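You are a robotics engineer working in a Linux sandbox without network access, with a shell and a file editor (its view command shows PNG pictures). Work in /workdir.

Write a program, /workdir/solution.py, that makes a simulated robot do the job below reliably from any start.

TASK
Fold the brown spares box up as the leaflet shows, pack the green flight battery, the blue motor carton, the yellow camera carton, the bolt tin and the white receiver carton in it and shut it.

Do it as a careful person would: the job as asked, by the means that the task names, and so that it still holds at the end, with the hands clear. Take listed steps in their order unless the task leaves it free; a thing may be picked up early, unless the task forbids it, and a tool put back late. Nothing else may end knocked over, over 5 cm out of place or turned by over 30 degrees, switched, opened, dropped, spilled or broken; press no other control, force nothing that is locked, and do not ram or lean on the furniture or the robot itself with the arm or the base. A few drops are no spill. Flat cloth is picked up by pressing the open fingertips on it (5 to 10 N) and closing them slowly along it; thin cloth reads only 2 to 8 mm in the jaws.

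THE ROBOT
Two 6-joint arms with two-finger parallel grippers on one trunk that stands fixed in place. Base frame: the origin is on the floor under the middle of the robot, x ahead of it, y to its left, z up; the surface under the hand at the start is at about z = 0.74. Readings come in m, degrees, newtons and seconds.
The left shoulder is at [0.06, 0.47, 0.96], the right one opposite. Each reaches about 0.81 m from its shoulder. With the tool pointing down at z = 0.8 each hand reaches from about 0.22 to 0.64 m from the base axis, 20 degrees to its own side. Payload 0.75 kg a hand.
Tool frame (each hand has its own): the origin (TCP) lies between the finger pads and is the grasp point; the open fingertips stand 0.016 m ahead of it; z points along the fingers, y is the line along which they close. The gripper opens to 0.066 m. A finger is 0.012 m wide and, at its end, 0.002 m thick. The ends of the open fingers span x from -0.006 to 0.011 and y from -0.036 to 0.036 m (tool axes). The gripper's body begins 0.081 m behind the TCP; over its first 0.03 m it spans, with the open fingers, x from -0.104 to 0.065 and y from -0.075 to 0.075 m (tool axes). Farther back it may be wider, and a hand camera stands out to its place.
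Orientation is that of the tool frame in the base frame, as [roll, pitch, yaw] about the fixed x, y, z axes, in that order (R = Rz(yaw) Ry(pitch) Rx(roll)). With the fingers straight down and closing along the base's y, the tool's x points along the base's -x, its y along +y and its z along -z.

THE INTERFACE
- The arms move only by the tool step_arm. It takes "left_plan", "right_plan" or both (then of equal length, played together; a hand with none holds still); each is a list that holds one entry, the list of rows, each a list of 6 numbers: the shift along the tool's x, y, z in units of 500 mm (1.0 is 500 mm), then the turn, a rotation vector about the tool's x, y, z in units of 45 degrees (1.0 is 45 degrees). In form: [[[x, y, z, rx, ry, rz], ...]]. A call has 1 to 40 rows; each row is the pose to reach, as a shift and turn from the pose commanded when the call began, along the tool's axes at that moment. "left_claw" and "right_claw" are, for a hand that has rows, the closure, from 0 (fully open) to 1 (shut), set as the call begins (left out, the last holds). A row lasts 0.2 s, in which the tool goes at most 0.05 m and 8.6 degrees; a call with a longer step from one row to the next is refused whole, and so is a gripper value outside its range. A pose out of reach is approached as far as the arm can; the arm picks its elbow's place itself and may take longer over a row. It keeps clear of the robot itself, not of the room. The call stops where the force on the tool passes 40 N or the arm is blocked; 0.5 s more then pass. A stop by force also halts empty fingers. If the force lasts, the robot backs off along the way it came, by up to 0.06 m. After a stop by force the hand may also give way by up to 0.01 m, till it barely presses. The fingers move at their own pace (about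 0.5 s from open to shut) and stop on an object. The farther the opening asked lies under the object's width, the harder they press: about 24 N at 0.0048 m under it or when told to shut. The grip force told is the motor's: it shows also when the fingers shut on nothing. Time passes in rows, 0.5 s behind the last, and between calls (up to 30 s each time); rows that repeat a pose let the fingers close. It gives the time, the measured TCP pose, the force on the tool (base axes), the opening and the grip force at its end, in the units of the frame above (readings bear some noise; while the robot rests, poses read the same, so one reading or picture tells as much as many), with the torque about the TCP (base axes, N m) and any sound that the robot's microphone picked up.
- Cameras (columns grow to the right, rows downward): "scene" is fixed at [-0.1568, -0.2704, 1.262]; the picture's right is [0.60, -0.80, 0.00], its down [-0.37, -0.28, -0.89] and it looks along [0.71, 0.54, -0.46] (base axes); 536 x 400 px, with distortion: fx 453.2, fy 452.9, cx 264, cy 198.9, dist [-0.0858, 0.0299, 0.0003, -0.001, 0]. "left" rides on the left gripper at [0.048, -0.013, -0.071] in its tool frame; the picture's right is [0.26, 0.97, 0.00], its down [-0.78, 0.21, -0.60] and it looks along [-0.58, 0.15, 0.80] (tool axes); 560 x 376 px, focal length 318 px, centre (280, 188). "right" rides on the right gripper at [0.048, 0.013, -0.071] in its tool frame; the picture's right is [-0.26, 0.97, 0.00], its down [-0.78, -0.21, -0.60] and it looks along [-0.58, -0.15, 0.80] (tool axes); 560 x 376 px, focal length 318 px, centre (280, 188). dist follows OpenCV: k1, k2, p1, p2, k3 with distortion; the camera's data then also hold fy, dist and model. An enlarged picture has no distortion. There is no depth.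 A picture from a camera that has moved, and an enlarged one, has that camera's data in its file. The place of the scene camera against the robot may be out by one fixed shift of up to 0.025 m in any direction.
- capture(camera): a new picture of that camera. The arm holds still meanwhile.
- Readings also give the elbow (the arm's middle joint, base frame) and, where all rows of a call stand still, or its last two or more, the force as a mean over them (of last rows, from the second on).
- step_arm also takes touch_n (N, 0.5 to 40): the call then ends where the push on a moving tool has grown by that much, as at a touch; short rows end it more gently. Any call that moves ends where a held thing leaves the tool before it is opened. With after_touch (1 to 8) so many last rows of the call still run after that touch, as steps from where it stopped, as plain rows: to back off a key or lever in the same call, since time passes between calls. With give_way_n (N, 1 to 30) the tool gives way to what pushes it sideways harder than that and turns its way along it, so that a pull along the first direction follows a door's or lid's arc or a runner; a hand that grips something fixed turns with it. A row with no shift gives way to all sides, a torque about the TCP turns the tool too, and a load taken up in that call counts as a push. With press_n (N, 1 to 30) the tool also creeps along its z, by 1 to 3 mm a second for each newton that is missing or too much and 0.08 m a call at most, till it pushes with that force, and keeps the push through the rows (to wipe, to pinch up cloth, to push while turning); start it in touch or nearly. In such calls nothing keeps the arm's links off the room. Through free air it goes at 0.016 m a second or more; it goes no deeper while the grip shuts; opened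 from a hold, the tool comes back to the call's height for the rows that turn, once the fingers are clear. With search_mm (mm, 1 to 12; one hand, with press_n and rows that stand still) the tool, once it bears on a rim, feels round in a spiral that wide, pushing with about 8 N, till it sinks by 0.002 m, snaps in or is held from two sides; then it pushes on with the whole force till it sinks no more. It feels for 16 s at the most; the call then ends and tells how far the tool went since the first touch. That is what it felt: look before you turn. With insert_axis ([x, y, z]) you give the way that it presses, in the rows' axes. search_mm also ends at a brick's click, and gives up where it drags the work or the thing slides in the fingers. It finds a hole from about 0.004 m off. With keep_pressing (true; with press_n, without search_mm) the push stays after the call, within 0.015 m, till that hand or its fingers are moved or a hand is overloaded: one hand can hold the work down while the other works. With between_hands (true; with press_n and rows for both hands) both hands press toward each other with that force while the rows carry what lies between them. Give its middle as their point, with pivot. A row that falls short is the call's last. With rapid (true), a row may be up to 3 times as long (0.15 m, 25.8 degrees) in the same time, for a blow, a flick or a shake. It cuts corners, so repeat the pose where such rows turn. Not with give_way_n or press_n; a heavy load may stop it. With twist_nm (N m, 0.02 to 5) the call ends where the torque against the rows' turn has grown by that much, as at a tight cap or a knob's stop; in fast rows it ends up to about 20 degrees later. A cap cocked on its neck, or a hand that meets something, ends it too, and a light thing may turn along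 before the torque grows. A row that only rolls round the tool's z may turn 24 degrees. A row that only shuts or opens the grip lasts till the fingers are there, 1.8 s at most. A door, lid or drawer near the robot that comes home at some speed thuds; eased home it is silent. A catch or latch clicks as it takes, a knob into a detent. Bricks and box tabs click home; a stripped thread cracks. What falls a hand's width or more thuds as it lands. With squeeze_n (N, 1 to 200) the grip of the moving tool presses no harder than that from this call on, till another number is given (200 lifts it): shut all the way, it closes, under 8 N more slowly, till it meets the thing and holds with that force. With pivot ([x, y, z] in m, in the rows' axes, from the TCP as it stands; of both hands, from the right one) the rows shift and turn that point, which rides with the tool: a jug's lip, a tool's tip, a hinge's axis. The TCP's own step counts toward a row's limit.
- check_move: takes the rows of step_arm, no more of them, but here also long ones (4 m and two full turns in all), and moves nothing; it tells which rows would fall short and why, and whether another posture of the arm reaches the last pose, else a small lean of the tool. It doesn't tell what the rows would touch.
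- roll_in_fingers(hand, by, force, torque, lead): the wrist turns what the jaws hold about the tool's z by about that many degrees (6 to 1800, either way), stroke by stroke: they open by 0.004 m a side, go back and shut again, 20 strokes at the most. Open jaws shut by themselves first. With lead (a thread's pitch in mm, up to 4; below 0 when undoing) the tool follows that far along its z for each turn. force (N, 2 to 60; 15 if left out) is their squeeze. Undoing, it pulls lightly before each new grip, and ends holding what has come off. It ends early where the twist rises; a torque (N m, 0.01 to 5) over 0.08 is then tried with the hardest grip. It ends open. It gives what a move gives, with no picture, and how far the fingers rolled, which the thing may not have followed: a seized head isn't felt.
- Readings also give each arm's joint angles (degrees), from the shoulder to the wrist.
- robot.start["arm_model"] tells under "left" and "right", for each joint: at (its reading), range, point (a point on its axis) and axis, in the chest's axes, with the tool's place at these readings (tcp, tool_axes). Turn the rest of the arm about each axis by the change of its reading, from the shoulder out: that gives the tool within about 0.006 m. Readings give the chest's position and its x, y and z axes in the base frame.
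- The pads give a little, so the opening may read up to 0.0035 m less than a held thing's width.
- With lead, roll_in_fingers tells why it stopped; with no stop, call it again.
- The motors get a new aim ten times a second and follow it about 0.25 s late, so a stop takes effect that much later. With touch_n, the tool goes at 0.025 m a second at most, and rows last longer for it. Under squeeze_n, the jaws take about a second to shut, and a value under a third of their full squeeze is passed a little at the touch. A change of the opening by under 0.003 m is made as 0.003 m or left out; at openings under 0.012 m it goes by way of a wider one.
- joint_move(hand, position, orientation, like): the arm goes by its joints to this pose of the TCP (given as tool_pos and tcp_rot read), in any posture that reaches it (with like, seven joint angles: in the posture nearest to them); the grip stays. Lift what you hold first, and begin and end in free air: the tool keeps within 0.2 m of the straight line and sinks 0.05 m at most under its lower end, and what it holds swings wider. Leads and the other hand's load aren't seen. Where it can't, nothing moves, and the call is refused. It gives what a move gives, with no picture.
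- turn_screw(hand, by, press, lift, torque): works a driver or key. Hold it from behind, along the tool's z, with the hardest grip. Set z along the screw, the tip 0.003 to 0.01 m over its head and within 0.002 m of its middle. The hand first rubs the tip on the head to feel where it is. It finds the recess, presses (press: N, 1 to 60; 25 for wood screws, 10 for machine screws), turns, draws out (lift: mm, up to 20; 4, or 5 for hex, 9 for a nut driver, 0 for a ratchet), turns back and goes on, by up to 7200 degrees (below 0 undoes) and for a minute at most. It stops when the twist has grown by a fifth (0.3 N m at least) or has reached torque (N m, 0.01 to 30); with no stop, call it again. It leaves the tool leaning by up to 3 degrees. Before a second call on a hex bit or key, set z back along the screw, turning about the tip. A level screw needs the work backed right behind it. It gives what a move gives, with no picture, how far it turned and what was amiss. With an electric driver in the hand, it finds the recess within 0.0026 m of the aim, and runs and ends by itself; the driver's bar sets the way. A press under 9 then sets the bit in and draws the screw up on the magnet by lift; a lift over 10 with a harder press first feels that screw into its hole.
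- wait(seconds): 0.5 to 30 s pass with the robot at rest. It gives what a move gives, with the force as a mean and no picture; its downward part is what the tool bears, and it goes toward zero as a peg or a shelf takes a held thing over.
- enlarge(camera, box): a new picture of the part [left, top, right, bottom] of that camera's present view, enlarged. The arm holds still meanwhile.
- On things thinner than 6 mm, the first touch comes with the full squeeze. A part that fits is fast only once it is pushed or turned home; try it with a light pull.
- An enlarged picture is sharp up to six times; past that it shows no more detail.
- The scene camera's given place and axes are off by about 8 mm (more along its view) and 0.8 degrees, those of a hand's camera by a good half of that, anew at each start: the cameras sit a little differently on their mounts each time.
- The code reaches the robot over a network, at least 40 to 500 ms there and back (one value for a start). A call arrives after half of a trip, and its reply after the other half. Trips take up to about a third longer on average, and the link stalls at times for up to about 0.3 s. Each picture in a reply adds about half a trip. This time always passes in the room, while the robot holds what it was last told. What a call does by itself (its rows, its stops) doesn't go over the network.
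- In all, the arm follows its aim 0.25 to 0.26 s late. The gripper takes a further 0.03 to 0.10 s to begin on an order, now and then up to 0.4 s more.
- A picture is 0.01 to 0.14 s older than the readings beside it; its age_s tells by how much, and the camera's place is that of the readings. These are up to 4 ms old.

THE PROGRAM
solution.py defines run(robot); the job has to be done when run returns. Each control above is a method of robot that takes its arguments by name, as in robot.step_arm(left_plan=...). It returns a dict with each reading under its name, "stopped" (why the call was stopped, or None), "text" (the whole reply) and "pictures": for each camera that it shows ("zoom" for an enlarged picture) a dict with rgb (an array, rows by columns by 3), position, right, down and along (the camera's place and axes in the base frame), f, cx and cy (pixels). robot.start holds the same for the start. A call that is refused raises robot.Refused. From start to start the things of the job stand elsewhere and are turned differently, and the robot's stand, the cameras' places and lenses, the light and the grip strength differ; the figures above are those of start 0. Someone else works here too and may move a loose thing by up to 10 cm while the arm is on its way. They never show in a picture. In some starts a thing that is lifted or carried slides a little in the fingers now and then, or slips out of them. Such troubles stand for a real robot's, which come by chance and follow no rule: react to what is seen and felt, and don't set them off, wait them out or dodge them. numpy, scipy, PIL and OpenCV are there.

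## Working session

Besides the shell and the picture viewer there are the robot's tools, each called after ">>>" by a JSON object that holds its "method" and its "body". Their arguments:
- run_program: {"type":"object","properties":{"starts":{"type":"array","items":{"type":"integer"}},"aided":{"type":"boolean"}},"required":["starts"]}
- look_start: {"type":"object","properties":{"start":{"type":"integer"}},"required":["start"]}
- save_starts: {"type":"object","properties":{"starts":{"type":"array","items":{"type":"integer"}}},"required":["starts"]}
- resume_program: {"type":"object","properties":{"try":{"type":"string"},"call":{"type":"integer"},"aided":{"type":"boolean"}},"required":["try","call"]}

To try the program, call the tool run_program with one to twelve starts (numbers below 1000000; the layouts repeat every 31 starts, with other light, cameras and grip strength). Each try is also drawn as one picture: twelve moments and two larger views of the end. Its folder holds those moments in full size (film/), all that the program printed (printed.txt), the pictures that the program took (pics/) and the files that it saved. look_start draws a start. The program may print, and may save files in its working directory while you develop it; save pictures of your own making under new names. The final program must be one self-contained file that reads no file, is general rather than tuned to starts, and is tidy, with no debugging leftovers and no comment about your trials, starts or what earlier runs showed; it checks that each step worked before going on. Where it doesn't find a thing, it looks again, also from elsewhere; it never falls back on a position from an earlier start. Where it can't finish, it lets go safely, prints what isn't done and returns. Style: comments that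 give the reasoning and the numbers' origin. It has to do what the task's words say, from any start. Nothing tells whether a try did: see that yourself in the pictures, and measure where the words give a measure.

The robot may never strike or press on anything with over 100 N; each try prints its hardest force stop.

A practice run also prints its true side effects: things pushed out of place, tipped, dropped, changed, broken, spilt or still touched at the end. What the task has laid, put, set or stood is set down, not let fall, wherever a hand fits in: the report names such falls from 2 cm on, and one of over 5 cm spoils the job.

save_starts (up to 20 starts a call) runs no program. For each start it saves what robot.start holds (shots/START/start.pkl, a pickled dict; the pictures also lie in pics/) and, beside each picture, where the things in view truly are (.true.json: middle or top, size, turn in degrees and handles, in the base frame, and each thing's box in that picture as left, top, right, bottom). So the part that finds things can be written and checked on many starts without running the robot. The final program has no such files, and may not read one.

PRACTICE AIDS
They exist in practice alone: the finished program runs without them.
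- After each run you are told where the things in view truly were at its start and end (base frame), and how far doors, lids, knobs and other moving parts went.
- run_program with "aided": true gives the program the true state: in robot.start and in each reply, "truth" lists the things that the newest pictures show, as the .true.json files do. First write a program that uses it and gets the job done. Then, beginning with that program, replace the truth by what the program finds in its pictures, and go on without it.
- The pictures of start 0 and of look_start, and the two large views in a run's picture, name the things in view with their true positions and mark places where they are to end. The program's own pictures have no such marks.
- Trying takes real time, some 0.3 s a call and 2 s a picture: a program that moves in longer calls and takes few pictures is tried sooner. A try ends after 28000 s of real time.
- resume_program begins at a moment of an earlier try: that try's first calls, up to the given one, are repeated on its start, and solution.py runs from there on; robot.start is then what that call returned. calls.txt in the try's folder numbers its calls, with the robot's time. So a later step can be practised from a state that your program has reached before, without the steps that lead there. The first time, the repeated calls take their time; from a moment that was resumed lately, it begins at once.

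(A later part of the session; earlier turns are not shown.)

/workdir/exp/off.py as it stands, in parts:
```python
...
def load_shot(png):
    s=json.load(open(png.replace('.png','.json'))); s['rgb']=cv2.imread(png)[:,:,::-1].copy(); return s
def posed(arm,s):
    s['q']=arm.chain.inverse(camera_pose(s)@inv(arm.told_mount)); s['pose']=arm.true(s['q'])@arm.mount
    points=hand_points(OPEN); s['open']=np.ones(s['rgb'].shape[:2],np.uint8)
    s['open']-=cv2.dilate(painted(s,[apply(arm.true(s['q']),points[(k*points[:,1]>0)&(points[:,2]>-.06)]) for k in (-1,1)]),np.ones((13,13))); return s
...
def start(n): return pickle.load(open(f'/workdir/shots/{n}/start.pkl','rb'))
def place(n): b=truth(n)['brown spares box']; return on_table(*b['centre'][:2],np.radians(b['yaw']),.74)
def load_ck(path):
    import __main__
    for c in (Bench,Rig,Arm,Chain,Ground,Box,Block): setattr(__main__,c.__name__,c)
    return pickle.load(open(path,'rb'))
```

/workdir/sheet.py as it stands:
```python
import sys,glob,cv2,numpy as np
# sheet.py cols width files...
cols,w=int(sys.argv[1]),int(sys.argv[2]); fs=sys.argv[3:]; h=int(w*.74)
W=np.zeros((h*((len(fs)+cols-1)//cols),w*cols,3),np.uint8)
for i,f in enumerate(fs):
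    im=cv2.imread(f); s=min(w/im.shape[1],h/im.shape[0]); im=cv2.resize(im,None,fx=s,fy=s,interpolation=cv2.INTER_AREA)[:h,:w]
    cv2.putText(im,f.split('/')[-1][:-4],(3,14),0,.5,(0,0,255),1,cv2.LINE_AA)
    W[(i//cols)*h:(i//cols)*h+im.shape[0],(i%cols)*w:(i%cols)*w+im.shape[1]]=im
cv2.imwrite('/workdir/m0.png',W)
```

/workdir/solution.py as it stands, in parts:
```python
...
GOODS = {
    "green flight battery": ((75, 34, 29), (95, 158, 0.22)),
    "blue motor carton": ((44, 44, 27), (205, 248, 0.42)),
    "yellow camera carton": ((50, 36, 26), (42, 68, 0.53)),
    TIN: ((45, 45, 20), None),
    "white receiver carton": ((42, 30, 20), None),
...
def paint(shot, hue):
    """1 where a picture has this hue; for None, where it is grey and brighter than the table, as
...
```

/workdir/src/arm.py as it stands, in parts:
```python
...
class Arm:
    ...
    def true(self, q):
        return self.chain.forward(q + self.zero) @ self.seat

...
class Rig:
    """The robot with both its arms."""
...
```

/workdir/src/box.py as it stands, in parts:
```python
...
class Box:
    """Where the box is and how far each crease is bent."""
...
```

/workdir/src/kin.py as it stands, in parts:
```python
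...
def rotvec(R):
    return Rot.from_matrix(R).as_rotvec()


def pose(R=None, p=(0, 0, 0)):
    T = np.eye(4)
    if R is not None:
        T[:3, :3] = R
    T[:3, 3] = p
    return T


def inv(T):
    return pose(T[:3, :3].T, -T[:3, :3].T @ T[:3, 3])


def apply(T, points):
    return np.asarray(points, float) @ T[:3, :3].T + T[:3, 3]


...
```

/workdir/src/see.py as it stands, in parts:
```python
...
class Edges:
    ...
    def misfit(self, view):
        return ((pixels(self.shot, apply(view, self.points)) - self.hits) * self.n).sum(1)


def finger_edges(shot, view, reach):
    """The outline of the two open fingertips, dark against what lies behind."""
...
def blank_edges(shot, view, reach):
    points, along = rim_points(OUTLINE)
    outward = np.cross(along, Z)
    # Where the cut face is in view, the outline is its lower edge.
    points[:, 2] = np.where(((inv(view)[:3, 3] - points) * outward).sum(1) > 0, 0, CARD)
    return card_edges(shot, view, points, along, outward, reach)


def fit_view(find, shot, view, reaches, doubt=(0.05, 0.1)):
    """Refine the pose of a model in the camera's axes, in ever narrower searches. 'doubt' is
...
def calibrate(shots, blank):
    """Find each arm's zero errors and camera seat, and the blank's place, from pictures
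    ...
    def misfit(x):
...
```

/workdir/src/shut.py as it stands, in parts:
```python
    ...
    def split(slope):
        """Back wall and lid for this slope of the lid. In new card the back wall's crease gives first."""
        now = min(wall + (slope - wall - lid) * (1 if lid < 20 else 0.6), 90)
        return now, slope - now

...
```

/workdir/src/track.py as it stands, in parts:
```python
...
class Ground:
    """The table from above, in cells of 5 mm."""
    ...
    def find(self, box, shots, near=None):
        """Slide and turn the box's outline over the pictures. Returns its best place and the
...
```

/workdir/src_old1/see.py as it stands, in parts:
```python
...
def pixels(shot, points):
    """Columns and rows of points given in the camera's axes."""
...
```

View /workdir/runs/090_start16/film.png

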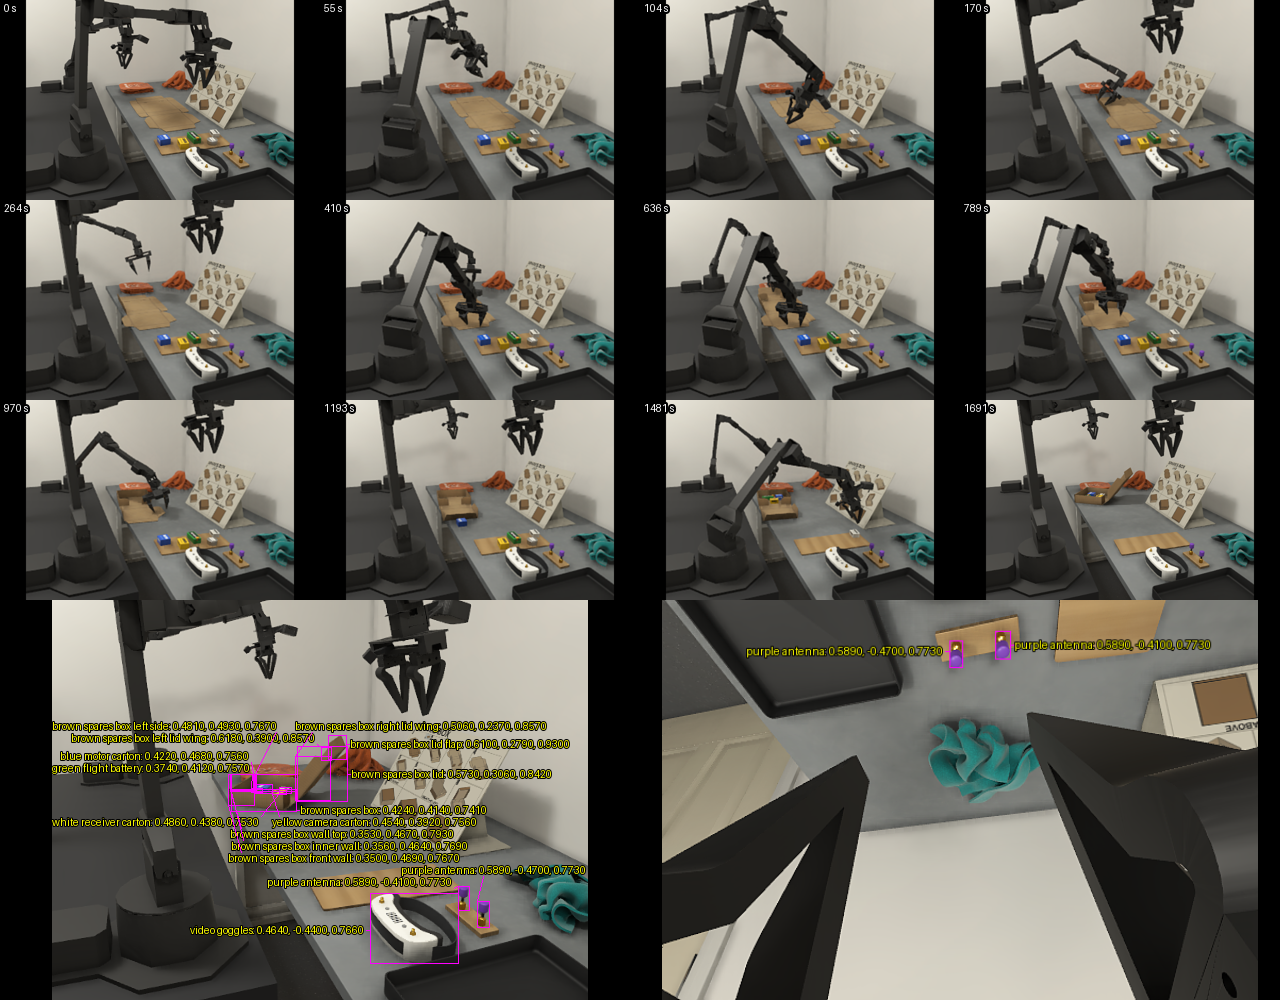

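```bash
cd /workdir && for s in 1 5 28 22; do echo == $s; W=150 ./lg 090 $s | grep -E "(LLW|RLW) [5-9]" ; done; W=250 ./dt 090 16 | awk '($1>=492 && $1<=503)||($1>=576&&$1<=587)' | sed 's/[LR]FE=[0-9]* //g; s/[LR]BE=[0-9]* //g; s/[LR]S=[0-9]* //g; s/FW=[0-9]* //; s/IW=[0-9]* //; s/WT=[0-9]* //' | cut -c1-170
```

```text
== 1
 468 876s fit 0.99 e 1,-1,0.5 @428,418,178 RLW 63/64
 483 903s fit 0.98 e 1,-1,1.1 @426,417,179 RLW 76/77
 498 930s fit 0.99 e 1,-1,0.6 @424,415,179 RLW 84/85
 558 1034s fit 0.99 e -0,-0,0.5 @420,415,179 LLW 69/68
 573 1063s fit 0.99 e 1,-0,0.2 @417,417,179 LLW 77/77
 588 1092s fit 0.98 e 1,0,0.7 @415,419,179 LLW 80/80
 603 1121s fit 1.12 e 1,0,0.3 @414,421,178 LLW 87/86
== 5
 504 926s fit 0.98 e -0,1,0.8 @429,417,179 RLW 67/68
 519 952s fit 0.99 e -1,2,0.2 @430,415,179 RLW 74/75
 534 978s fit 0.97 e -0,1,0.7 @432,412,179 RLW 76/77
 549 1004s fit 0.93 e -0,1,-0.1 @435,412,180 RLW 84/83
 619 1128s fit 1.08 e -1,1,0.3 @418,433,178 LLW 66/66
 634 1154s fit 1.02 e -1,1,0.5 @417,434,177 LLW 75/74
 651 1183s fit 1.14 e -2,0,-0.2 @415,434,177 LLW 79/79
 666 1211s fit 1.19 e -2,1,0.6 @412,436,176 LLW 79/79
 681 1240s fit 1.20 e -2,0,0.1 @409,436,176 LLW 83/81
== 28
 469 881s fit 0.98 e -2,1,-0.7 @424,414,178 RLW 66/66
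 484 908s fit 0.98 e -2,1,-0.3 @426,414,178 RLW 72/72
 499 935s fit 0.97 e -2,1,-0.9 @428,412,179 RLW 75/76
 514 961s fit 0.93 e -2,1,-0.7 @429,412,179 RLW 84/82
 584 1084s fit 1.00 e -1,0,-0.4 @418,422,178 LLW 68/68
 599 1113s fit 1.02 e -1,1,-0.5 @418,422,177 LLW 74/75
 616 1144s fit 1.03 e -0,1,-0.4 @416,424,176 LLW 78/78
 631 1172s fit 0.99 e -0,1,-0.2 @413,427,175 LLW 79/79
 646 1200s fit 1.01 e -1,1,-0.2 @411,429,174 LLW 81/82
== 22
 466 863s fit 0.95 e -1,0,0.5 @428,327,178 RLW 66/67
 481 888s fit 0.98 e -1,0,0.1 @433,326,177 RLW 76/76
 496 914s fit 0.98 e -1,-0,0.0 @439,325,177 RLW 75/76
 511 939s fit 0.98 e -1,-1,0.3 @442,324,178 RLW 79/80
 526 965s fit 0.98 e -0,-0,0.5 @447,322,178 RLW 84/83
 598 1087s fit 1.01 e 1,1,0.5 @405,342,174 LLW 66/68
 613 1115s fit 0.98 e 1,1,0.1 @407,343,172 LLW 73/74
 628 1143s fit 0.99 e 1,1,-0.2 @407,342,171 LLW 76/76
 645 1172s fit 1.02 e -0,1,0.5 @405,343,170 LLW 79/79
 660 1200s fit 1.07 e 0,1,0.2 @405,345,168 LLW 83/81
 492 892s l swing<travel [128.6 245.5 75.1] [87.4 245.6 83.7] w=42.0 g=0 F=[-2. 1. 5.] | RLW=67 @427,374,2,177
 493 893s l take_panel [119.7 242.5 29.5] [78.6 242.6 38.1] w=42.0 g=0 F=[5. -8. 4.] | RLW=67 @427,374,2,177
 494 895s l grip<take_panel [101.6 241.8 34.4] [99.4 241.9 34.8] w=2.2 g=33 F=[-2. -2. 8.] | RLW=73 @429,374,2,178
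 495 898s l fold_over [66.6 242.5 26.8] [65.2 242.5 25.5] w=1.9 g=33 F=[13. -9. 5.] | RLW=134 @426,372,2,177
 496 899s l go [68. 243.9 26.7] [59.4 244. 18.] w=12.3 g=2 F=[15. -11. 7.] | RLW=132 @426,372,2,177
 497 901s l go [59.6 243.7 12.9] [50.9 243.8 4.2] w=12.4 g=2 F=[16. -10. 8.] | RLW=160 @426,372,2,177
 498 902s l go [79.6 242.5 28.2] [71. 242.8 19.6] w=12.2 g=1 F=[-15. 12. -6.] | RLW=119 @429,374,1,179
 499 904s l go [72.3 241.6 26.8] [71.1 241.7 25.5] w=1.8 g=33 F=[-15. 11. 0.] | RLW=133 @427,373,4,178
 500 906s l fold_over [87.8 242.7 33.5] [86. 242.7 33.3] w=1.8 g=34 F=[-9. 9. -5.] | RLW=94 @427,371,3,177
 501 907s l grip<fold_over [98.6 242.4 34.7] [74.9 242.5 32.3] w=23.8 g=0 F=[-5. 4. -6.] | RLW=83 @427,371,2,177
 502 908s l go [94.9 241.7 80.5] [71.2 241.8 78.] w=23.8 g=0 F=[1. -1. -7.] | RLW=83 @427,371,2,177
 576 1037s l swing<travel [-125.1 219.9 73.6] [-86.4 219.1 81.8] w=39.6 g=0 F=[20. -12. -0.] | LLW=68 RLW=83 @411,376,1,174
 577 1038s l take_panel [-114.4 219.3 29.2] [-75.7 218.7 37.5] w=39.6 g=0 F=[-5. 1. 5.] | LLW=68 RLW=83 @411,376,1,174
 578 1040s l grip<take_panel [-107.2 217.3 32.8] [-104.4 217.3 33.5] w=2.9 g=33 F=[-3. 1. 9.] | LLW=70 RLW=83 @407,378,2,172
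 579 1043s l fold_over [-69.2 217. 25.3] [-68. 217. 24.1] w=1.8 g=33 F=[-2. 1. 6.] | LLW=134 RLW=83 @409,374,2,174
 580 1044s l go [-71.6 217.4 28.2] [-63. 217.3 19.4] w=12.3 g=1 F=[-3. 1. 6.] | LLW=130 RLW=83 @409,374,2,174
 581 1046s l go [-63.2 218.5 12.7] [-54.5 218.3 3.9] w=12.4 g=2 F=[-1. -2. 7.] | LLW=160 RLW=83 @408,375,2,174
 582 1048s l go [-74.7 218. 25.9] [-66.1 217.9 17.2] w=12.2 g=0 F=[1. -1. -5.] | LLW=130 RLW=83 @408,375,2,173
 583 1049s l go [-71.2 217.8 23.2] [-70. 217.8 21.9] w=1.8 g=33 F=[2. -1. -0.] | LLW=134 RLW=83 @409,375,2,173
 584 1051s l fold_over [-91. 219.8 33.4] [-89.2 219.8 33.3] w=1.8 g=33 F=[11. -8. 3.] | LLW=96 RLW=83 @410,378,2,173
 585 1053s l grip<fold_over [-101.9 219.8 34.4] [-78.3 219.7 31.9] w=23.8 g=0 F=[-4. 3. 1.] | LLW=83 RLW=83 @410,378,1,173
 586 1054s l go [-99. 221.6 78.6] [-75.3 221.6 76.1] w=23.8 g=0 F=[2. -0. -6.] | LLW=83 RLW=83 @410,378,1,173
```

```bash
cd /workdir && f(){ sed 's/[LR]FE=[0-9]* //g; s/[LR]BE=[0-9]* //g; s/[LR]S=[0-9]* //g; s/FW=[0-9]* //; s/IW=[0-9]* //; s/WT=[0-9]* //' | cut -c1-170; }; W=250 ./dt 090 28 | awk '($1>=470 && $1<=514)' | grep -E "fold_over| go |take_panel" | f; W=250 ./dt 090 28 | awk '($1>=585 && $1<=646)' | grep -E " go " | awk 'NR%4==2' | f
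```

```text
 471 886s l take_panel [120.1 245.4 28.1] [79. 245.8 36.9] w=42.0 g=0 F=[4. -4. 5.] | RLW=66 @418,420,2,179
 472 888s l grip<take_panel [102.8 244.3 32.4] [100.7 244.4 32.9] w=2.1 g=33 F=[-0. -2. 7.] | RLW=75 @421,421,2,180
 473 891s l fold_over [68.3 244.5 26.] [66.9 244.5 24.7] w=1.9 g=33 F=[12. -7. 4.] | RLW=133 @420,418,2,178
 474 892s l go [90.3 244.1 26.8] [81.6 244.8 18.1] w=12.4 g=2 F=[12. -8. 6.] | RLW=109 @424,422,2,-178
 475 894s l go [82.7 244.9 13.8] [73.8 245.6 4.8] w=12.6 g=3 F=[14. -8. 9.] | RLW=130 @424,422,2,-178
 476 896s l go [93.2 243.8 26.] [84.4 244.4 17.2] w=12.4 g=2 F=[-14. 9. -6.] | RLW=111 @427,423,6,-178
 477 897s l go [87.5 242.8 26.2] [84.7 242.9 23.3] w=4.0 g=4 F=[-14. 8. -7.] | RLW=123 @426,421,8,-179
 478 900s l fold_over [92.5 243.5 33.] [90.6 243.6 32.8] w=1.9 g=33 F=[-8. 7. -5.] | RLW=90 @420,419,10,179
 479 901s l grip<fold_over [104. 243. 34.3] [80.3 243.3 31.8] w=23.9 g=0 F=[-4. 3. -6.] | RLW=77 @420,419,2,179
 480 902s l go [99.6 244. 80.3] [76. 244.3 77.8] w=23.7 g=0 F=[1. 0. -6.] | RLW=72 @420,419,2,179
 486 912s l take_panel [114.7 245.1 28.9] [82.4 245.1 35.6] w=33.0 g=0 F=[5. -5. 3.] | RLW=72 @420,419,2,179
 487 914s l grip<take_panel [102.5 244.7 32.6] [100.7 244.8 33.] w=1.9 g=33 F=[2. -4. 6.] | RLW=76 @422,420,2,180
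 488 918s l fold_over [69.7 244.4 24.9] [68.3 244.4 23.5] w=1.9 g=33 F=[12. -8. 4.] | RLW=134 @421,418,2,179
 489 919s l go [92.3 242.8 27.4] [83.6 243.6 18.6] w=12.4 g=1 F=[14. -8. 7.] | RLW=109 @426,421,2,-177
 490 921s l go [85. 242.9 11.9] [76.3 243.7 3.1] w=12.4 g=2 F=[15. -10. 11.] | RLW=132 @427,420,2,-177
 491 922s l go [95.5 243. 25.6] [86.7 243.6 16.8] w=12.4 g=2 F=[-14. 9. -6.] | RLW=112 @430,423,7,-177
 492 923s l go [85.8 243.2 26.3] [83. 243.3 23.5] w=4.0 g=4 F=[-14. 9. -7.] | RLW=123 @429,420,9,-179
 493 927s l fold_over [88.5 243.2 33.] [86.6 243.2 32.7] w=1.9 g=34 F=[-9. 8. -6.] | RLW=93 @422,417,11,179
 494 928s l grip<fold_over [100.4 242.7 34.7] [77. 242.8 31.] w=23.7 g=0 F=[-8. 7. -6.] | RLW=80 @422,417,2,179
 495 929s l go [97.4 242. 80.5] [74. 242.5 76.8] w=23.7 g=0 F=[-1. 1. -8.] | RLW=76 @422,417,2,180
 501 939s l take_panel [114.7 244.3 30.5] [87.4 244.8 36.3] w=27.9 g=0 F=[3. -5. 4.] | RLW=76 @422,417,2,180
 502 941s l grip<take_panel [101. 244.5 32.5] [99.2 244.5 32.9] w=1.9 g=34 F=[6. -7. 3.] | RLW=78 @422,417,2,180
 503 944s l fold_over [70.1 245.5 25.3] [68.8 245.5 24.] w=1.9 g=33 F=[12. -8. 3.] | RLW=134 @425,417,2,179
 504 946s l go [82.9 244.9 26.1] [74.2 245.3 17.3] w=12.4 g=1 F=[14. -9. 7.] | RLW=117 @428,418,2,-179
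 505 948s l go [73.3 245.7 11.3] [64.9 246.1 2.8] w=12.0 g=1 F=[16. -9. 15.] | RLW=149 @428,418,2,-179
 506 949s l go [93.4 243.6 25.4] [84.8 244.2 16.8] w=12.2 g=1 F=[-15. 9. -8.] | RLW=111 @431,421,5,-177
 507 950s l go [81.8 244.6 25.7] [80.4 244.6 24.4] w=1.9 g=33 F=[-14. 9. -8.] | RLW=130 @428,419,8,-179
 508 953s l fold_over [89.9 244.2 32.4] [88.1 244.2 32.] w=1.9 g=32 F=[-10. 7. -6.] | RLW=97 @424,417,9,-180
 509 954s l grip<fold_over [99.4 244. 35.1] [76.2 244.3 30.2] w=23.7 g=0 F=[-9. 8. -5.] | RLW=84 @423,417,2,180
 510 956s l go [91.4 244. 80.3] [68.3 244.4 75.3] w=23.7 g=0 F=[-1. -0. -7.] | RLW=82 @423,417,2,-180
 590 1098s l go [-77.3 219.7 13.7] [-68.6 219.9 4.7] w=12.6 g=2 F=[-3. 0. 9.] | LLW=135 RLW=81 @407,429,2,177
 604 1126s l go [-85.5 221.2 26.6] [-76.8 221.3 17.8] w=12.4 g=1 F=[-4. 2. 6.] | LLW=114 RLW=81 @406,431,2,176
 608 1131s l go [-84.6 221.5 21.3] [-81.7 221.5 18.5] w=4.0 g=4 F=[2. -0. -7.] | LLW=124 RLW=81 @404,432,7,176
 623 1159s l go [-94.1 245.6 21.2] [-85.3 246. 12.5] w=12.4 g=1 F=[1. -0. -7.] | LLW=113 RLW=81 @403,436,5,173
 637 1186s l go [-74.9 248.3 12.3] [-66.3 248.5 3.1] w=12.6 g=2 F=[-4. 0. 14.] | LLW=142 RLW=81 @404,436,2,175
```

```bash
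cd /workdir && W=150 ./lg 090 22 | sed -n '/CK 5/,$p' | head -50; ls runs/090_start22/pics | tail -30 | tr '\n' ' '
```

```text
CK 5 728 1316s
 731 1322s spot blue 0.95 e [ 1.6 -1.5 0. ] 1 @[ 361. -277. 759.]
 hover 0.93 [0. 0.]
 746 1355s carried motor False in box [ 2. 372. 13.] yaw 6
 749 1364s spot blue 0.96 e [ 2.5 -0.4 0. ] 1 @[364. -23. 753.]
 hover 0.65 [-2. 0.]
 763 1391s carried motor True in box [-49. -28. 16.] yaw 0
 767 1399s fit 0.96 e -0,0,0.8 @412,342,173
 769 1402s spot blue 0.97 e [0.2 0.5 3. ] 1 @[463. 368. 756.]
 771 1408s spot yellow 0.67 e [ 2.2 -0.6 0. ] -2 @[ 432. -319. 759.]
 771 1408s spot yellow 0.78 e [6.2 2.4 0. ] -5 @[ 432. -319. 759.]
 771 1408s spot yellow 0.88 e [6.2 1.4 0. ] 1 @[ 432. -319. 759.]
 hover 0.85 [ -6. -10.]
 PRINT pack the yellow camera carton: it is no longer where it was
 WITHDRAW left Trouble('it is no longer where it was')
 WITHDRAW right Trouble('it is no longer where it was')
 780 1428s spot yellow 0.68 e [5.2 1.4 0. ] -11 @[ 432. -319. 759.]
 780 1428s spot yellow 0.79 e [ 6.2 -1.6 0. ] 1 @[ 432. -319. 759.]
 780 1428s spot yellow 0.89 e [5.2 3.4 0. ] -2 @[ 432. -319. 759.]
 hover 0.81 [ -6. -12.]
 PRINT pack the yellow camera carton: it is no longer where it was
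 WITHDRAW right Trouble('it is no longer where it was')
 787 1443s spot yellow 0.68 e [ 3.2 -0.6 0. ] -2 @[ 432. -319. 759.]
 787 1443s spot yellow 0.77 e [7.2 2.4 0. ] -5 @[ 432. -319. 759.]
 787 1443s spot yellow 0.89 e [7.2 1.4 0. ] -5 @[ 432. -319. 759.]
 hover 0.82 [ -8. -10.]
 PRINT pack the yellow camera carton: it is no longer where it was
 WITHDRAW right Trouble('it is no longer where it was')
 794 1457s spot yellow 0.65 e [5.2 2.4 0. ] 7 @[ 432. -319. 759.]
 794 1457s spot yellow 0.79 e [ 7.2 -2.6 0. ] -2 @[ 432. -319. 759.]
 794 1457s spot yellow 0.91 e [7.2 2.4 0. ] 1 @[ 432. -319. 759.]
 hover 0.83 [ -8. -10.]
 PRINT pack the yellow camera carton: it is no longer where it was
 WITHDRAW right Trouble('it is no longer where it was')
 802 1473s spot yellow 0.69 e [5.2 1.4 0. ] -11 @[ 432. -319. 759.]
 802 1473s spot yellow 0.79 e [ 7.2 -2.6 0. ] -2 @[ 432. -319. 759.]
 802 1473s spot yellow 0.90 e [7.2 3.4 0. ] 1 @[ 432. -319. 759.]
 hover 0.84 [ -8. -12.]
 PRINT pack the yellow camera carton: it is no longer where it was
 WITHDRAW right Trouble('it is no longer where it was')
 809 1488s spot yellow 0.70 e [2.2 0.4 0. ] -2 @[ 432. -319. 759.]
 809 1488s spot yellow 0.78 e [ 6.2 -1.6 0. ] -2 @[ 432. -319. 759.]
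 809 1488s spot yellow 0.93 e [6.2 3.4 0. ] -2 @[ 432. -319. 759.]
 hover 0.86 [ -6. -12.]
 PRINT pack the yellow camera carton: it is no longer where it was
 WITHDRAW right Trouble('it is no longer where it was')
 816 1503s spot yellow 0.63 e [6.2 2.4 0. ] -32 @[ 432. -319. 759.]
 816 1503s spot yellow 0.75 e [ 7.2 -1.6 0. ] -2 @[ 432. -319. 759.]
 816 1503s spot yellow 0.88 e [7.2 3.4 0. ] 1 @[ 432. -319. 759.]
 hover 0.82 [ -6. -12.]
849_right.json 849_right.png 853_right.json 853_right.png 857_right.json 857_right.png 861_right.json 861_right.png 864_right.json 864_right.png 868_right.json 868_right.png 872_right.json 872_right.png 876_right.json 876_right.png 879_right.json 879_right.png 883_right.json 883_right.png 886_right.json 886_right.png 890_right.json 890_right.png 893_right.json 893_right.png 899_scene.json 899_scene.png 900_zoom.json 900_zoom.png 
```

```bash
cd /workdir && ls runs/090_start22/pics | grep png | sed -n '95,125p' | tr '\n' ' '; cat exp/off.py; python3 sheet.py 2 560 runs/090_start22/pics/849_right.png runs/090_start22/pics/853_right.png
```

```text
575_left.png 577_left.png 586_left.png 588_left.png 590_left.png 592_left.png 613_left.png 616_left.png 630_left.png 632_left.png 649_left.png 652_left.png 665_left.png 667_left.png 680_left.png 682_left.png 698_left.png 700_left.png 713_left.png 715_left.png 724_left.png 726_left.png 728_left.png 730_left.png 750_left.png 752_left.png 766_left.png 768_left.png 783_left.png 785_left.png 788_right.png # offline helpers
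import sys,json,pickle,glob
sys.path[:0]=['/workdir/src']
from survey import *
np.set_printoptions(precision=2,suppress=True,linewidth=200)
def load_shot(png):
    s=json.load(open(png.replace('.png','.json'))); s['rgb']=cv2.imread(png)[:,:,::-1].copy(); return s
def posed(arm,s):
    s['q']=arm.chain.inverse(camera_pose(s)@inv(arm.told_mount)); s['pose']=arm.true(s['q'])@arm.mount
    points=hand_points(OPEN); s['open']=np.ones(s['rgb'].shape[:2],np.uint8)
    s['open']-=cv2.dilate(painted(s,[apply(arm.true(s['q']),points[(k*points[:,1]>0)&(points[:,2]>-.06)]) for k in (-1,1)]),np.ones((13,13))); return s
def truth(n):
    T={}
    for f in glob.glob(f'/workdir/shots/{n}/pics/*.true.json'):
        d=json.load(open(f)); d=d['things'] if isinstance(d,dict) else d
        for t in d: T[t['name']]=t
    return T
def start(n): return pickle.load(open(f'/workdir/shots/{n}/start.pkl','rb'))
def place(n): b=truth(n)['brown spares box']; return on_table(*b['centre'][:2],np.radians(b['yaw']),.74)
def load_ck(path):
    import __main__
    for c in (Bench,Rig,Arm,Chain,Ground,Box,Block): setattr(__main__,c.__name__,c)
    return pickle.load(open(path,'rb'))
```

View /workdir/m0.png

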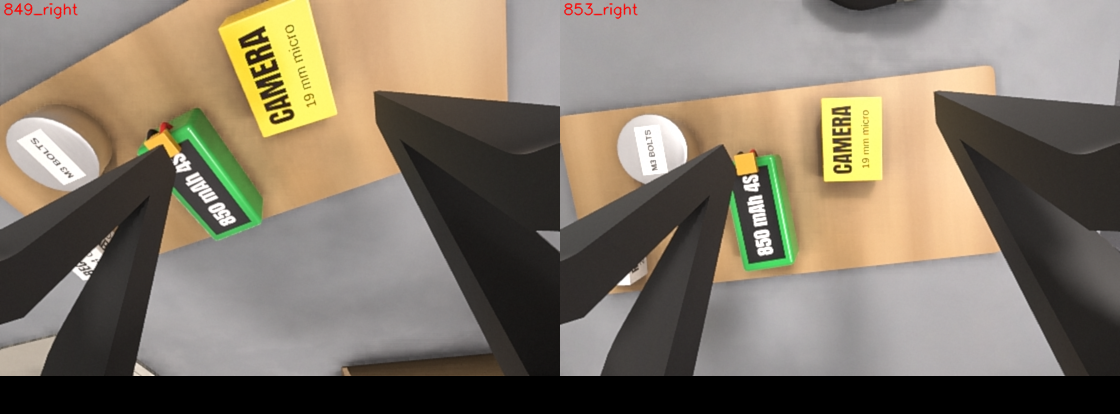

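```bash
cd /workdir && cat > exp/o11.py <<'EOF'
from off import *
d=load_ck('/workdir/runs/090_start22/ck_5.pkl'); b=d['bench']
s=posed(b.rig.right,load_shot('/workdir/runs/090_start22/pics/853_right.png'))
p=paint(s,GOODS['yellow camera carton'][1])
h=cv2.cvtColor(np.float32(cv2.GaussianBlur(s['rgb'],(3,3),0)),cv2.COLOR_RGB2HSV)
c=(slice(80,200),slice(230,350))
im=np.hstack([s['rgb'][c][...,::-1],np.dstack([p[c]*255]*3),np.dstack([h[c][...,1]*255]*3)]).astype(np.uint8)
cv2.imwrite('/workdir/m0.png',cv2.resize(im,None,fx=3,fy=3,interpolation=0))
print(h[110,255:330:4].round(2).T, s['rgb'][110,255:330:4].T); print(h[60,200],h[150,380],h[165,186])
EOF
cd exp && python3 o11.py
```

```text
[[ 30.43  33.33  59.03  60.    50.29  36.67  48.    48.93  45.    58.93  60.    60.    55.93  54.19  60.    60.    59.45  35.29  30.75]
 [  0.36   0.41   0.49   0.48   0.51   0.47   0.51   0.48   0.42   0.44   0.47   0.46   0.5    0.53   0.45   0.45   0.43   0.37   0.34]
 [191.   175.   255.   255.   204.   115.   176.   216.   160.   253.   255.   255.   237.   232.   255.   255.   255.   230.   237.  ]] [[191 175 255 255 219 113 182 247 168 255 254 254 248 228 255 255 255 228 236]
 [157 142 254 255 197  92 164 228 151 255 255 254 238 212 255 255 254 192 197]
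 [122 105 130 132 107  60  86 132  98 141 136 137 127 101 140 141 145 145 157]]
[  0.     0.02 182.  ] [ 32.14   0.33 251.  ] [ 40.79   0.7  254.  ]
```

View /workdir/m0.png

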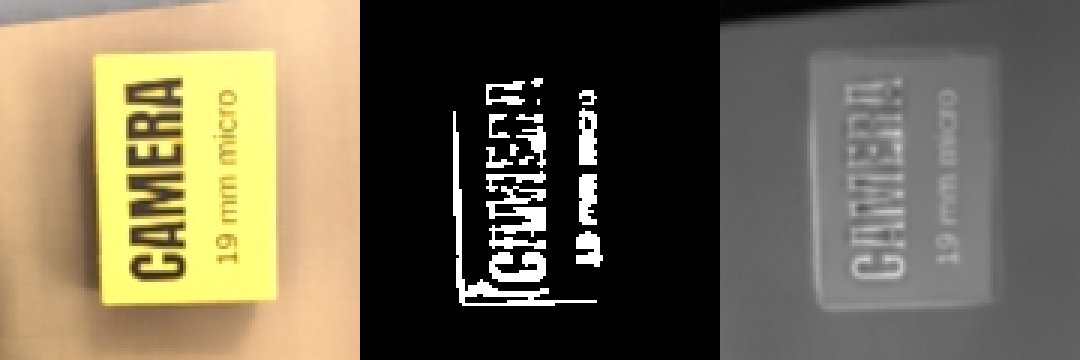

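```bash
cd /workdir && cat > exp/o12.py <<'EOF'
from off import *
import os
H=np.zeros((60,50)); B=np.zeros((60,50))
for d in sorted(glob.glob('/workdir/runs/090*')+glob.glob('/workdir/runs/088*')+glob.glob('/workdir/runs/073*')):
    fs=sorted(f for f in glob.glob(d+'/pics/*.png') if 'left' in f or 'right' in f)
    for f in fs[::2]:
        h,s,v=cv2.split(cv2.cvtColor(np.float32(cv2.GaussianBlur(cv2.imread(f)[:,:,::-1],(3,3),0)),cv2.COLOR_RGB2HSV))
        m=(v>50)&(h>15)&(h<75)
        H+=np.histogram2d(h[m],s[m],bins=(60,50),range=((15,75),(0,1)))[0]
im=np.uint8(np.clip(np.log10(H+1)/7,0,1)*255); im=cv2.applyColorMap(cv2.resize(im,None,fx=14,fy=10,interpolation=0),cv2.COLORMAP_TURBO)
for k in range(20,75,5): cv2.putText(im,str(k),(0,(k-15)*10+8),0,.4,(255,255,255))
for k in range(1,10): cv2.putText(im,'.%d'%k,(k*70,10),0,.4,(255,255,255))
cv2.imwrite('/workdir/m0.png',im)
EOF
cd exp && python3 o12.py
```

```text
(no output)
```

View /workdir/m0.png

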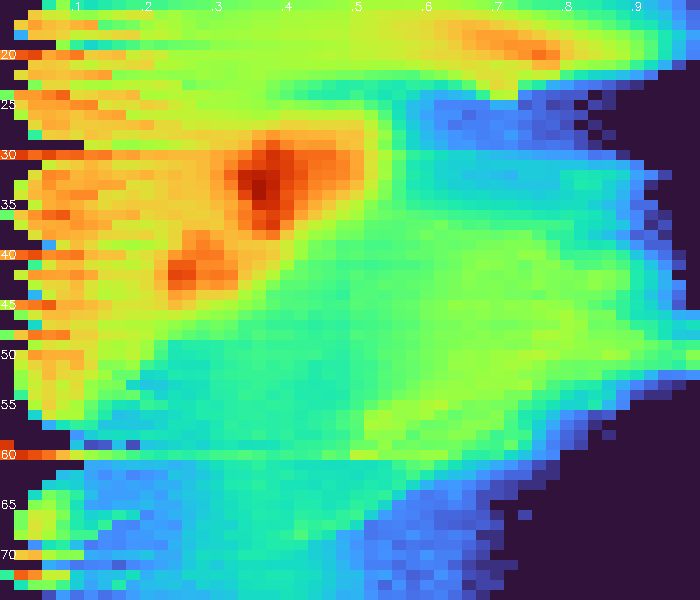

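```bash
cd /workdir && W=150 ./lg 090 12 | head -30; for s in 0 1 3 5 9 12 16 20 22 28; do grep -h "^cal" runs/090_start$s/log.txt; done; ls runs/090_start12/pics | grep png | head -40 | tr '\n' ' '; W=170 ./dt 090 12 | awk '$1>=50 && $1<=75' | head -24
```

```text
cal [7, 7] 0.95 [-3.5 7.5 -1. ]
 37 94s spot green 0.88 e [-1.7 -4.9 0. ] -1 @[ 484. -247. 760.]
 39 97s spot blue 0.96 e [-1.5 -3.8 0. ] 1 @[ 355. -230. 759.]
 41 100s spot yellow 0.95 e [-1. -3.3 0. ] 1 @[ 419. -283. 759.]
 45 106s spot bolt 0.87 e [-2.1 -4.4 0. ] 2 @[ 544. -296. 756.]
 45 106s spot bolt 0.00 
 45 106s spot bolt 0.00 
 47 110s spot white 0.96 e [-1.6 -2.9 0. ] 2 @[ 591. -234. 756.]

CK 1 48 114s
 best work at the left side -11 1 10 0
 52 120s fit 0.87 e -0,0,-0.1 @442,233,173
 STOP 56 row 1 (left hand):  43 N 
 PRINT fold the right side up: row 1 (left hand):  43 N (the read
 WITHDRAW left Stopped('row 1 (left hand):  43 N 
 63 138s fit 0.97 e 1,0,-0.5 @451,231,172 RS -1/-0
 best work at the right side 1 1 0 0
 STOP 66 row 7 (left hand):  40 N 
 PRINT fold the right side up: row 7 (left hand):  40 N (the read
 WITHDRAW left Stopped('row 7 (left hand):  40 N 
 73 155s fit 0.99 e 1,0,-0.5 @462,226,171 RS 0/-0
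 best work at the right side -1 1 0 0
 STOP 77 row 1 (left hand):  40 N 
 PRINT fold the right side up: row 1 (left hand):  40 N (the read
 WITHDRAW left Stopped('row 1 (left hand):  40 N 
 84 172s fit 0.98 e 1,1,-0.6 @472,223,170 RS 0/-0
 best work at the right side -3 1 0 0
 STOP 96 row 3 (left hand):  40 N 
 PRINT fold the right side up: row 3 (left hand):  40 N (the read
 WITHDRAW left Stopped('row 3 (left hand):  40 N 
cal [7, 7] 0.44 [1.6 3.2 0.6]
cal [7, 7] 0.68 [ 5.2 -4.4  2.3]
cal [7, 7] 0.47 [-0.3  1.2  0.5]
cal [7, 7] 0.66 [-3.3  4.   2.6]
cal [7, 7] 0.56 [ 5.6 -2.4  1.7]
cal [7, 7] 0.95 [-3.5  7.5 -1. ]
cal [7, 7] 0.6 [-0.1  6.   2.1]
cal [7, 7] 0.49 [0.8 4.  0.5]
cal [7, 7] 0.54 [-1.5 -3.9 -0.3]
cal [7, 7] 0.63 [ 3.4 -4.2  1.6]
000_left.png 000_right.png 000_scene.png 003_scene.png 006_left.png 009_left.png 011_left.png 014_left.png 016_left.png 019_left.png 022_left.png 027_right.png 029_right.png 032_right.png 034_right.png 037_right.png 039_right.png 042_right.png 047_right.png 049_right.png 052_right.png 054_right.png 057_right.png 059_right.png 062_right.png 066_left.png 068_left.png 079_left.png 081_left.png 091_left.png 093_left.png 104_left.png 106_left.png 125_left.png 128_left.png 147_left.png 149_left.png 167_left.png 169_left.png 171_left.png  52 120s fit 0.87 e -0,0,-0.1 @442,233,173
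 53 124s l swing<travel [154.1 1.2 42.2] [88.1 1.5 42.2] w=66.0 g=0 F=[-2. 0. 5.] | @445,226,1,173
 54 126s l __init__ [154.4 -0.1 9.1] [88.4 -0.1 9.] w=66.0 g=0 F=[-2. 1. 4.] | @445,226,1,173
 55 128s l bear<__init__ [147.7 0.1 5.7] [81.8 -0.6 8.8] w=66.0 g=0 F=[24. -8. 28.] | @456,223,2,172
 56 129s l bear<__init__ [147.9 0.4 5.9] [81.9 0.4 9.] w=66.0 g=0 F=[-1. 2. 6.] | @456,223,2,172
 57 130s l withdraw [148.9 0. 7.] [82.9 -0. 9.7] w=66.0 g=0 F=[-3. 2. -8.] | @456,223,2,172
 58 132s l withdraw [149.6 -0.1 94.6] [83.6 -0.5 97.4] w=66.0 g=0 F=[2. -2. -8.] | @456,223,2,172
 63 138s fit 0.97 e 1,0,-0.5 @451,231,172 RS -1/-0
 64 142s l swing<travel [155.3 -1.1 40.9] [89.3 -0.5 40.6] w=66.0 g=0 F=[-1. 1. 5.] | @456,223,2,172
 65 143s l __init__ [157.2 -2.5 9.2] [91.5 -1.8 8.8] w=65.7 g=0 F=[2. -2. 8.] | @456,223,1,172
 66 146s l bear<__init__ [147.6 -1.5 6.] [81.6 -1.6 9.1] w=66.0 g=0 F=[-2. 2. 7.] | @466,219,2,171
 67 147s l withdraw [148.5 -1.5 7.6] [82.6 -1.5 10.3] w=66.0 g=0 F=[-3. 3. -7.] | @466,219,2,171
 68 149s l withdraw [149.1 -2.2 95.1] [83.2 -2.3 98.] w=66.0 g=0 F=[2. -1. -7.] | @466,219,2,171
 73 155s fit 0.99 e 1,0,-0.5 @462,226,171 RS 0/-0
 74 158s l swing<travel [154.5 -0.9 40.6] [88.5 -0.2 40.6] w=66.0 g=0 F=[-3. 0. 4.] | @466,219,2,171
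 75 160s l __init__ [154.9 -0.4 8.4] [89.2 0.2 8.5] w=65.7 g=0 F=[-3. 2. 7.] | @466,219,1,171
```

```bash
cd /workdir && cat > exp/o13.py <<'EOF'
from off import *
import see
run,n=sys.argv[1],int(sys.argv[2])
class R: start=start(n)
rig=Rig(R); d=f'/workdir/runs/{run}_start{n}/pics/'
fs=sorted(f for f in glob.glob(d+'*.png') if '000' not in f and 'scene' not in f)[:14]
g=Ground(.74); flat=Box(np.eye(4)); blank=place(n)
shots={a:[] for a in rig.arms}
for f in fs:
    a=rig.left if 'left' in f else rig.right
    s=posed(a,load_shot(f)); s['blank']=g.find(flat,[s],blank)[0]; s['f_']=f; shots[a].append(s)
B,c,m=calibrate(shots,blank); print(c,m,(B-place(n))[:3,3]*1000)
ims=[]
for a in rig.arms:
    print(a.side,np.degrees(a.zero),(a.mount-a.told_mount)[:3,3]*1000,a.seat[:3,3]*1000)
    for s in shots[a]:
        view0=inv(a.true(s['q'])@a.mount)@B
        view,e=fit_view(blank_edges,s,inv(s['pose'])@s['blank'],(20,10,5,3))
        D=view0@inv(view); e0=blank_edges(s,view0,5)
        print(s['f_'][-13:],(np.abs(e.misfit(view))<.7).sum(),len(e.points),'D',D[:3,3]*1000,np.degrees(rotvec(D[:3,:3])),'px',np.median(np.abs(e0.misfit(view0))).round(2))
        im=s['rgb'][:,:,::-1].copy()
        for p in pixels(s,apply(view0,e0.points)): cv2.circle(im,tuple(np.int32(p+.5)),1,(0,0,255))
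        ims.append(im)
    bright=dict(shots[a][0],rgb=np.percentile([s['rgb'] for s in shots[a]],75,axis=0)); bright.pop('light',None)
    t=finger_edges(bright,inv(a.mount),3); print('tips',len(t.points),t.misfit(inv(a.mount)).round(1))
    im=np.uint8(bright['rgb'][:,:,::-1]).copy()
    for p in pixels(bright,apply(inv(a.mount),t.points)): cv2.circle(im,tuple(np.int32(p+.5)),1,(0,0,255))
    ims.append(im)
cv2.imwrite('/workdir/m0.png',cv2.resize(np.vstack([np.hstack(ims[i:i+4]) for i in (0,4)]),None,fx=.7,fy=.7,interpolation=cv2.INTER_AREA))
EOF
cd exp && python3 o13.py 090 12
```

```text
{<arm.Arm object at 0x7fe7ca4274d0>: 7, <arm.Arm object at 0x7fe7e4298f50>: 7} 0.9506706393866451 [-3.49  7.52 -0.98]
left [ 0.29  0.62 -0.09 -3.53  2.05 -0.37] [6.1  2.77 1.02] [ 1.75 -1.34 -7.12]
/006_left.png 201 211 D [2.89 0.75 1.38] [ 0.18 -0.66 -0.09] px 1.62
/009_left.png 239 244 D [ 0.41  3.12 -1.33] [-0.06  0.03  0.14] px 1.54
/011_left.png 151 154 D [-1.25  0.59  1.25] [ 0.17 -0.05  0.03] px 0.65
/014_left.png 112 116 D [-0.5  -0.5  -0.84] [-0.03  0.23 -0.02] px 0.66
/016_left.png 128 130 D [-1.55 -2.3  -2.26] [-0.32  0.19 -0.2 ] px 0.44
/019_left.png 109 118 D [-0.61 -1.16  0.03] [-0.38 -0.02 -0.1 ] px 1.17
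/022_left.png 152 160 D [-0.09 -0.8  -0.6 ] [ 0.16  0.14 -0.01] px 1.56
tips 37 [ 0.9  0.7  0.6  0.4  0.2  0.1 -0.1 -0.3  0.1  0.4  0.5  0.6  0.8  0.1 -0.  -0.1 -0.  -0.1  0.1  0.1  0.1 -0.  -0.1 -0.2 -0.2 -0.2 -0.2 -0.3 -0.3  0.7  0.7  0.6  0.5  0.4  0.3  0.1  0. ]
right [ 0.54  0.06  0.08 -0.24 -0.4   2.19] [ 6.53 -1.99 -6.19] [-1.17  0.    2.  ]
027_right.png 167 175 D [ 0.11 -0.63  0.48] [-0.07 -0.05  0.14] px 0.11
029_right.png 214 225 D [ 0.23 -0.21  0.41] [-0.1  -0.04  0.08] px 0.3
032_right.png 150 152 D [-0.17 -0.15 -0.65] [ 0.06  0.02 -0.01] px 0.4
034_right.png 205 212 D [0.63 0.49 0.98] [ 0.1  -0.04 -0.11] px 0.21
037_right.png 169 171 D [-1.49  0.34 -0.68] [-0.01  0.1   0.04] px 0.29
039_right.png 171 179 D [ 0.1  -0.27  0.08] [-0.06  0.1  -0.11] px 0.27
042_right.png 217 224 D [0.21 0.07 0.6 ] [ 0.03 -0.05  0.01] px 0.16
tips 48 [ 0.2  0.2  0.1  0.1 -0.  -0.1 -0.2 -0.2 -0.1 -0.1 -0.1 -0.1 -0.1 -0.1 -0.1 -0.1 -0.1 -0.1 -0.1 -0.1 -0.1 -0.  -0.1 -0.1 -0.1 -0.1 -0.1 -0.1 -0.1 -0.1 -0.2 -0.1  0.2  0.2  0.2  0.1  0.  -0.  -0.1
 -0.1 -0.1 -0.2 -0.3 -0.2 -0.2 -0.3 -0.2 -0.4]
```

View /workdir/m0.png

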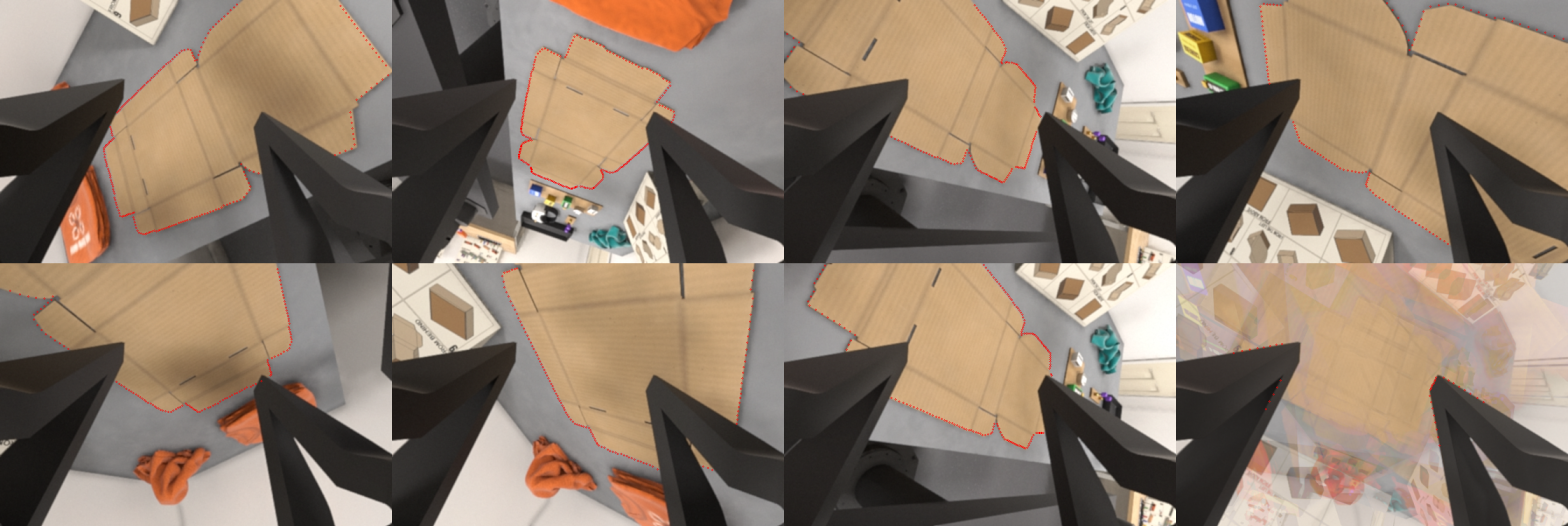

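```bash
cd /workdir && cat > exp/o14.py <<'EOF'
from off import *
import time,itertools,re
for d in sorted(glob.glob('/workdir/runs/090*')+glob.glob('/workdir/runs/088*')+glob.glob('/workdir/runs/073*')):
    n=int(d.split('start')[1])
    class R: start=start(n)
    rig=Rig(R)
    fs=sorted(f for f in glob.glob(d+'/pics/*.png') if '000' not in f and 'scene' not in f)[:14]
    out=f'{d[-11:]}'
    for a in rig.arms:
        series=[load_shot(f) for f in fs if a.side in f]
        bright=dict(series[0],rgb=np.percentile([s['rgb'] for s in series],75,axis=0))
        t0=time.time()
        starts=[pose(p=p)@inv(a.mount) for p in itertools.product((-0.008,0,0.008),repeat=3)]
        fits=[fit_view(finger_edges,bright,v,(20,10,5,2),(0.01,0.003)) for v in starts]
        c=np.array([(np.abs(f[1].misfit(f[0]))<.5).sum() for f in fits]); f=fits[c.argmax()]
        out+=f' | {c.max()} x{(c>=c.max()-2).sum()} next {c[c<c.max()-4].max(initial=0)} {(inv(f[0])-a.mount)[:3,3]*1000} {time.time()-t0:.1f}s'
    print(out)
EOF
cd exp && python3 o14.py
```

```text
/073_start1 | 48 x6 next 31 [ 4.97  5.53 -9.61] 1.4s | 48 x11 next 26 [-0.25  3.08  3.3 ] 1.3s
073_start20 | 48 x13 next 33 [ 2.5  -3.06 -5.33] 1.3s | 48 x13 next 17 [-5.67 -5.37  7.4 ] 1.6s
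073_start24 | 47 x16 next 18 [-1.34  4.62 -3.41] 2.2s | 48 x9 next 31 [ 3.49 -6.18 -6.76] 1.4s
073_start26 | 48 x14 next 32 [ 0.02 -1.05  1.08] 1.7s | 48 x19 next 17 [-7.49 -5.29 13.99] 1.4s
088_start20 | 48 x13 next 32 [ 2.49 -3.06 -5.34] 1.4s | 48 x13 next 17 [-5.72 -5.44  7.36] 1.5s
088_start26 | 48 x15 next 32 [ 0.01 -1.08  1.09] 1.6s | 48 x19 next 17 [-7.48 -5.26 14.  ] 1.4s
/088_start7 | 48 x14 next 28 [-1.91 -2.49  3.53] 1.4s | 48 x17 next 23 [ 6.26  3.03 -5.42] 1.2s
/090_start0 | 48 x15 next 31 [-2.27 -1.95  4.46] 1.4s | 45 x16 next 32 [-1.26 -0.89  2.39] 1.4s
/090_start1 | 48 x6 next 31 [ 4.98  5.53 -9.6 ] 1.4s | 48 x11 next 26 [-0.24  3.08  3.31] 1.3s
090_start12 | 48 x15 next 31 [ 8.11 -1.1  -5.84] 1.2s | 47 x13 next 31 [ 6.69 -2.91 -6.37] 1.1s
090_start16 | 48 x14 next 26 [-1.71  2.27 -4.17] 1.4s | 48 x16 next 34 [ 2.4   5.3  -6.87] 1.3s
090_start20 | 48 x14 next 32 [ 2.49 -3.06 -5.34] 1.4s | 48 x12 next 18 [-5.7  -5.35  7.39] 2.3s
090_start22 | 48 x11 next 30 [ 5.14  2.41 -5.97] 1.7s | 48 x13 next 31 [-0.8   2.85 -2.36] 1.9s
090_start28 | 48 x16 next 29 [ 0.92  0.58 -0.27] 1.7s | 48 x14 next 28 [-2.12  0.02  1.33] 1.7s
/090_start3 | 48 x10 next 33 [-3.22 -3.86  3.5 ] 2.2s | 48 x11 next 32 [-1.24  2.99 -7.2 ] 2.2s
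/090_start5 | 48 x16 next 29 [-0.02  0.63  2.75] 1.7s | 48 x12 next 28 [-5.4  -0.68  4.18] 2.3s
/090_start9 | 48 x19 next 28 [ 0.69 -0.77 -0.64] 2.2s | 48 x14 next 32 [-5.37  0.77  5.34] 2.0s
```

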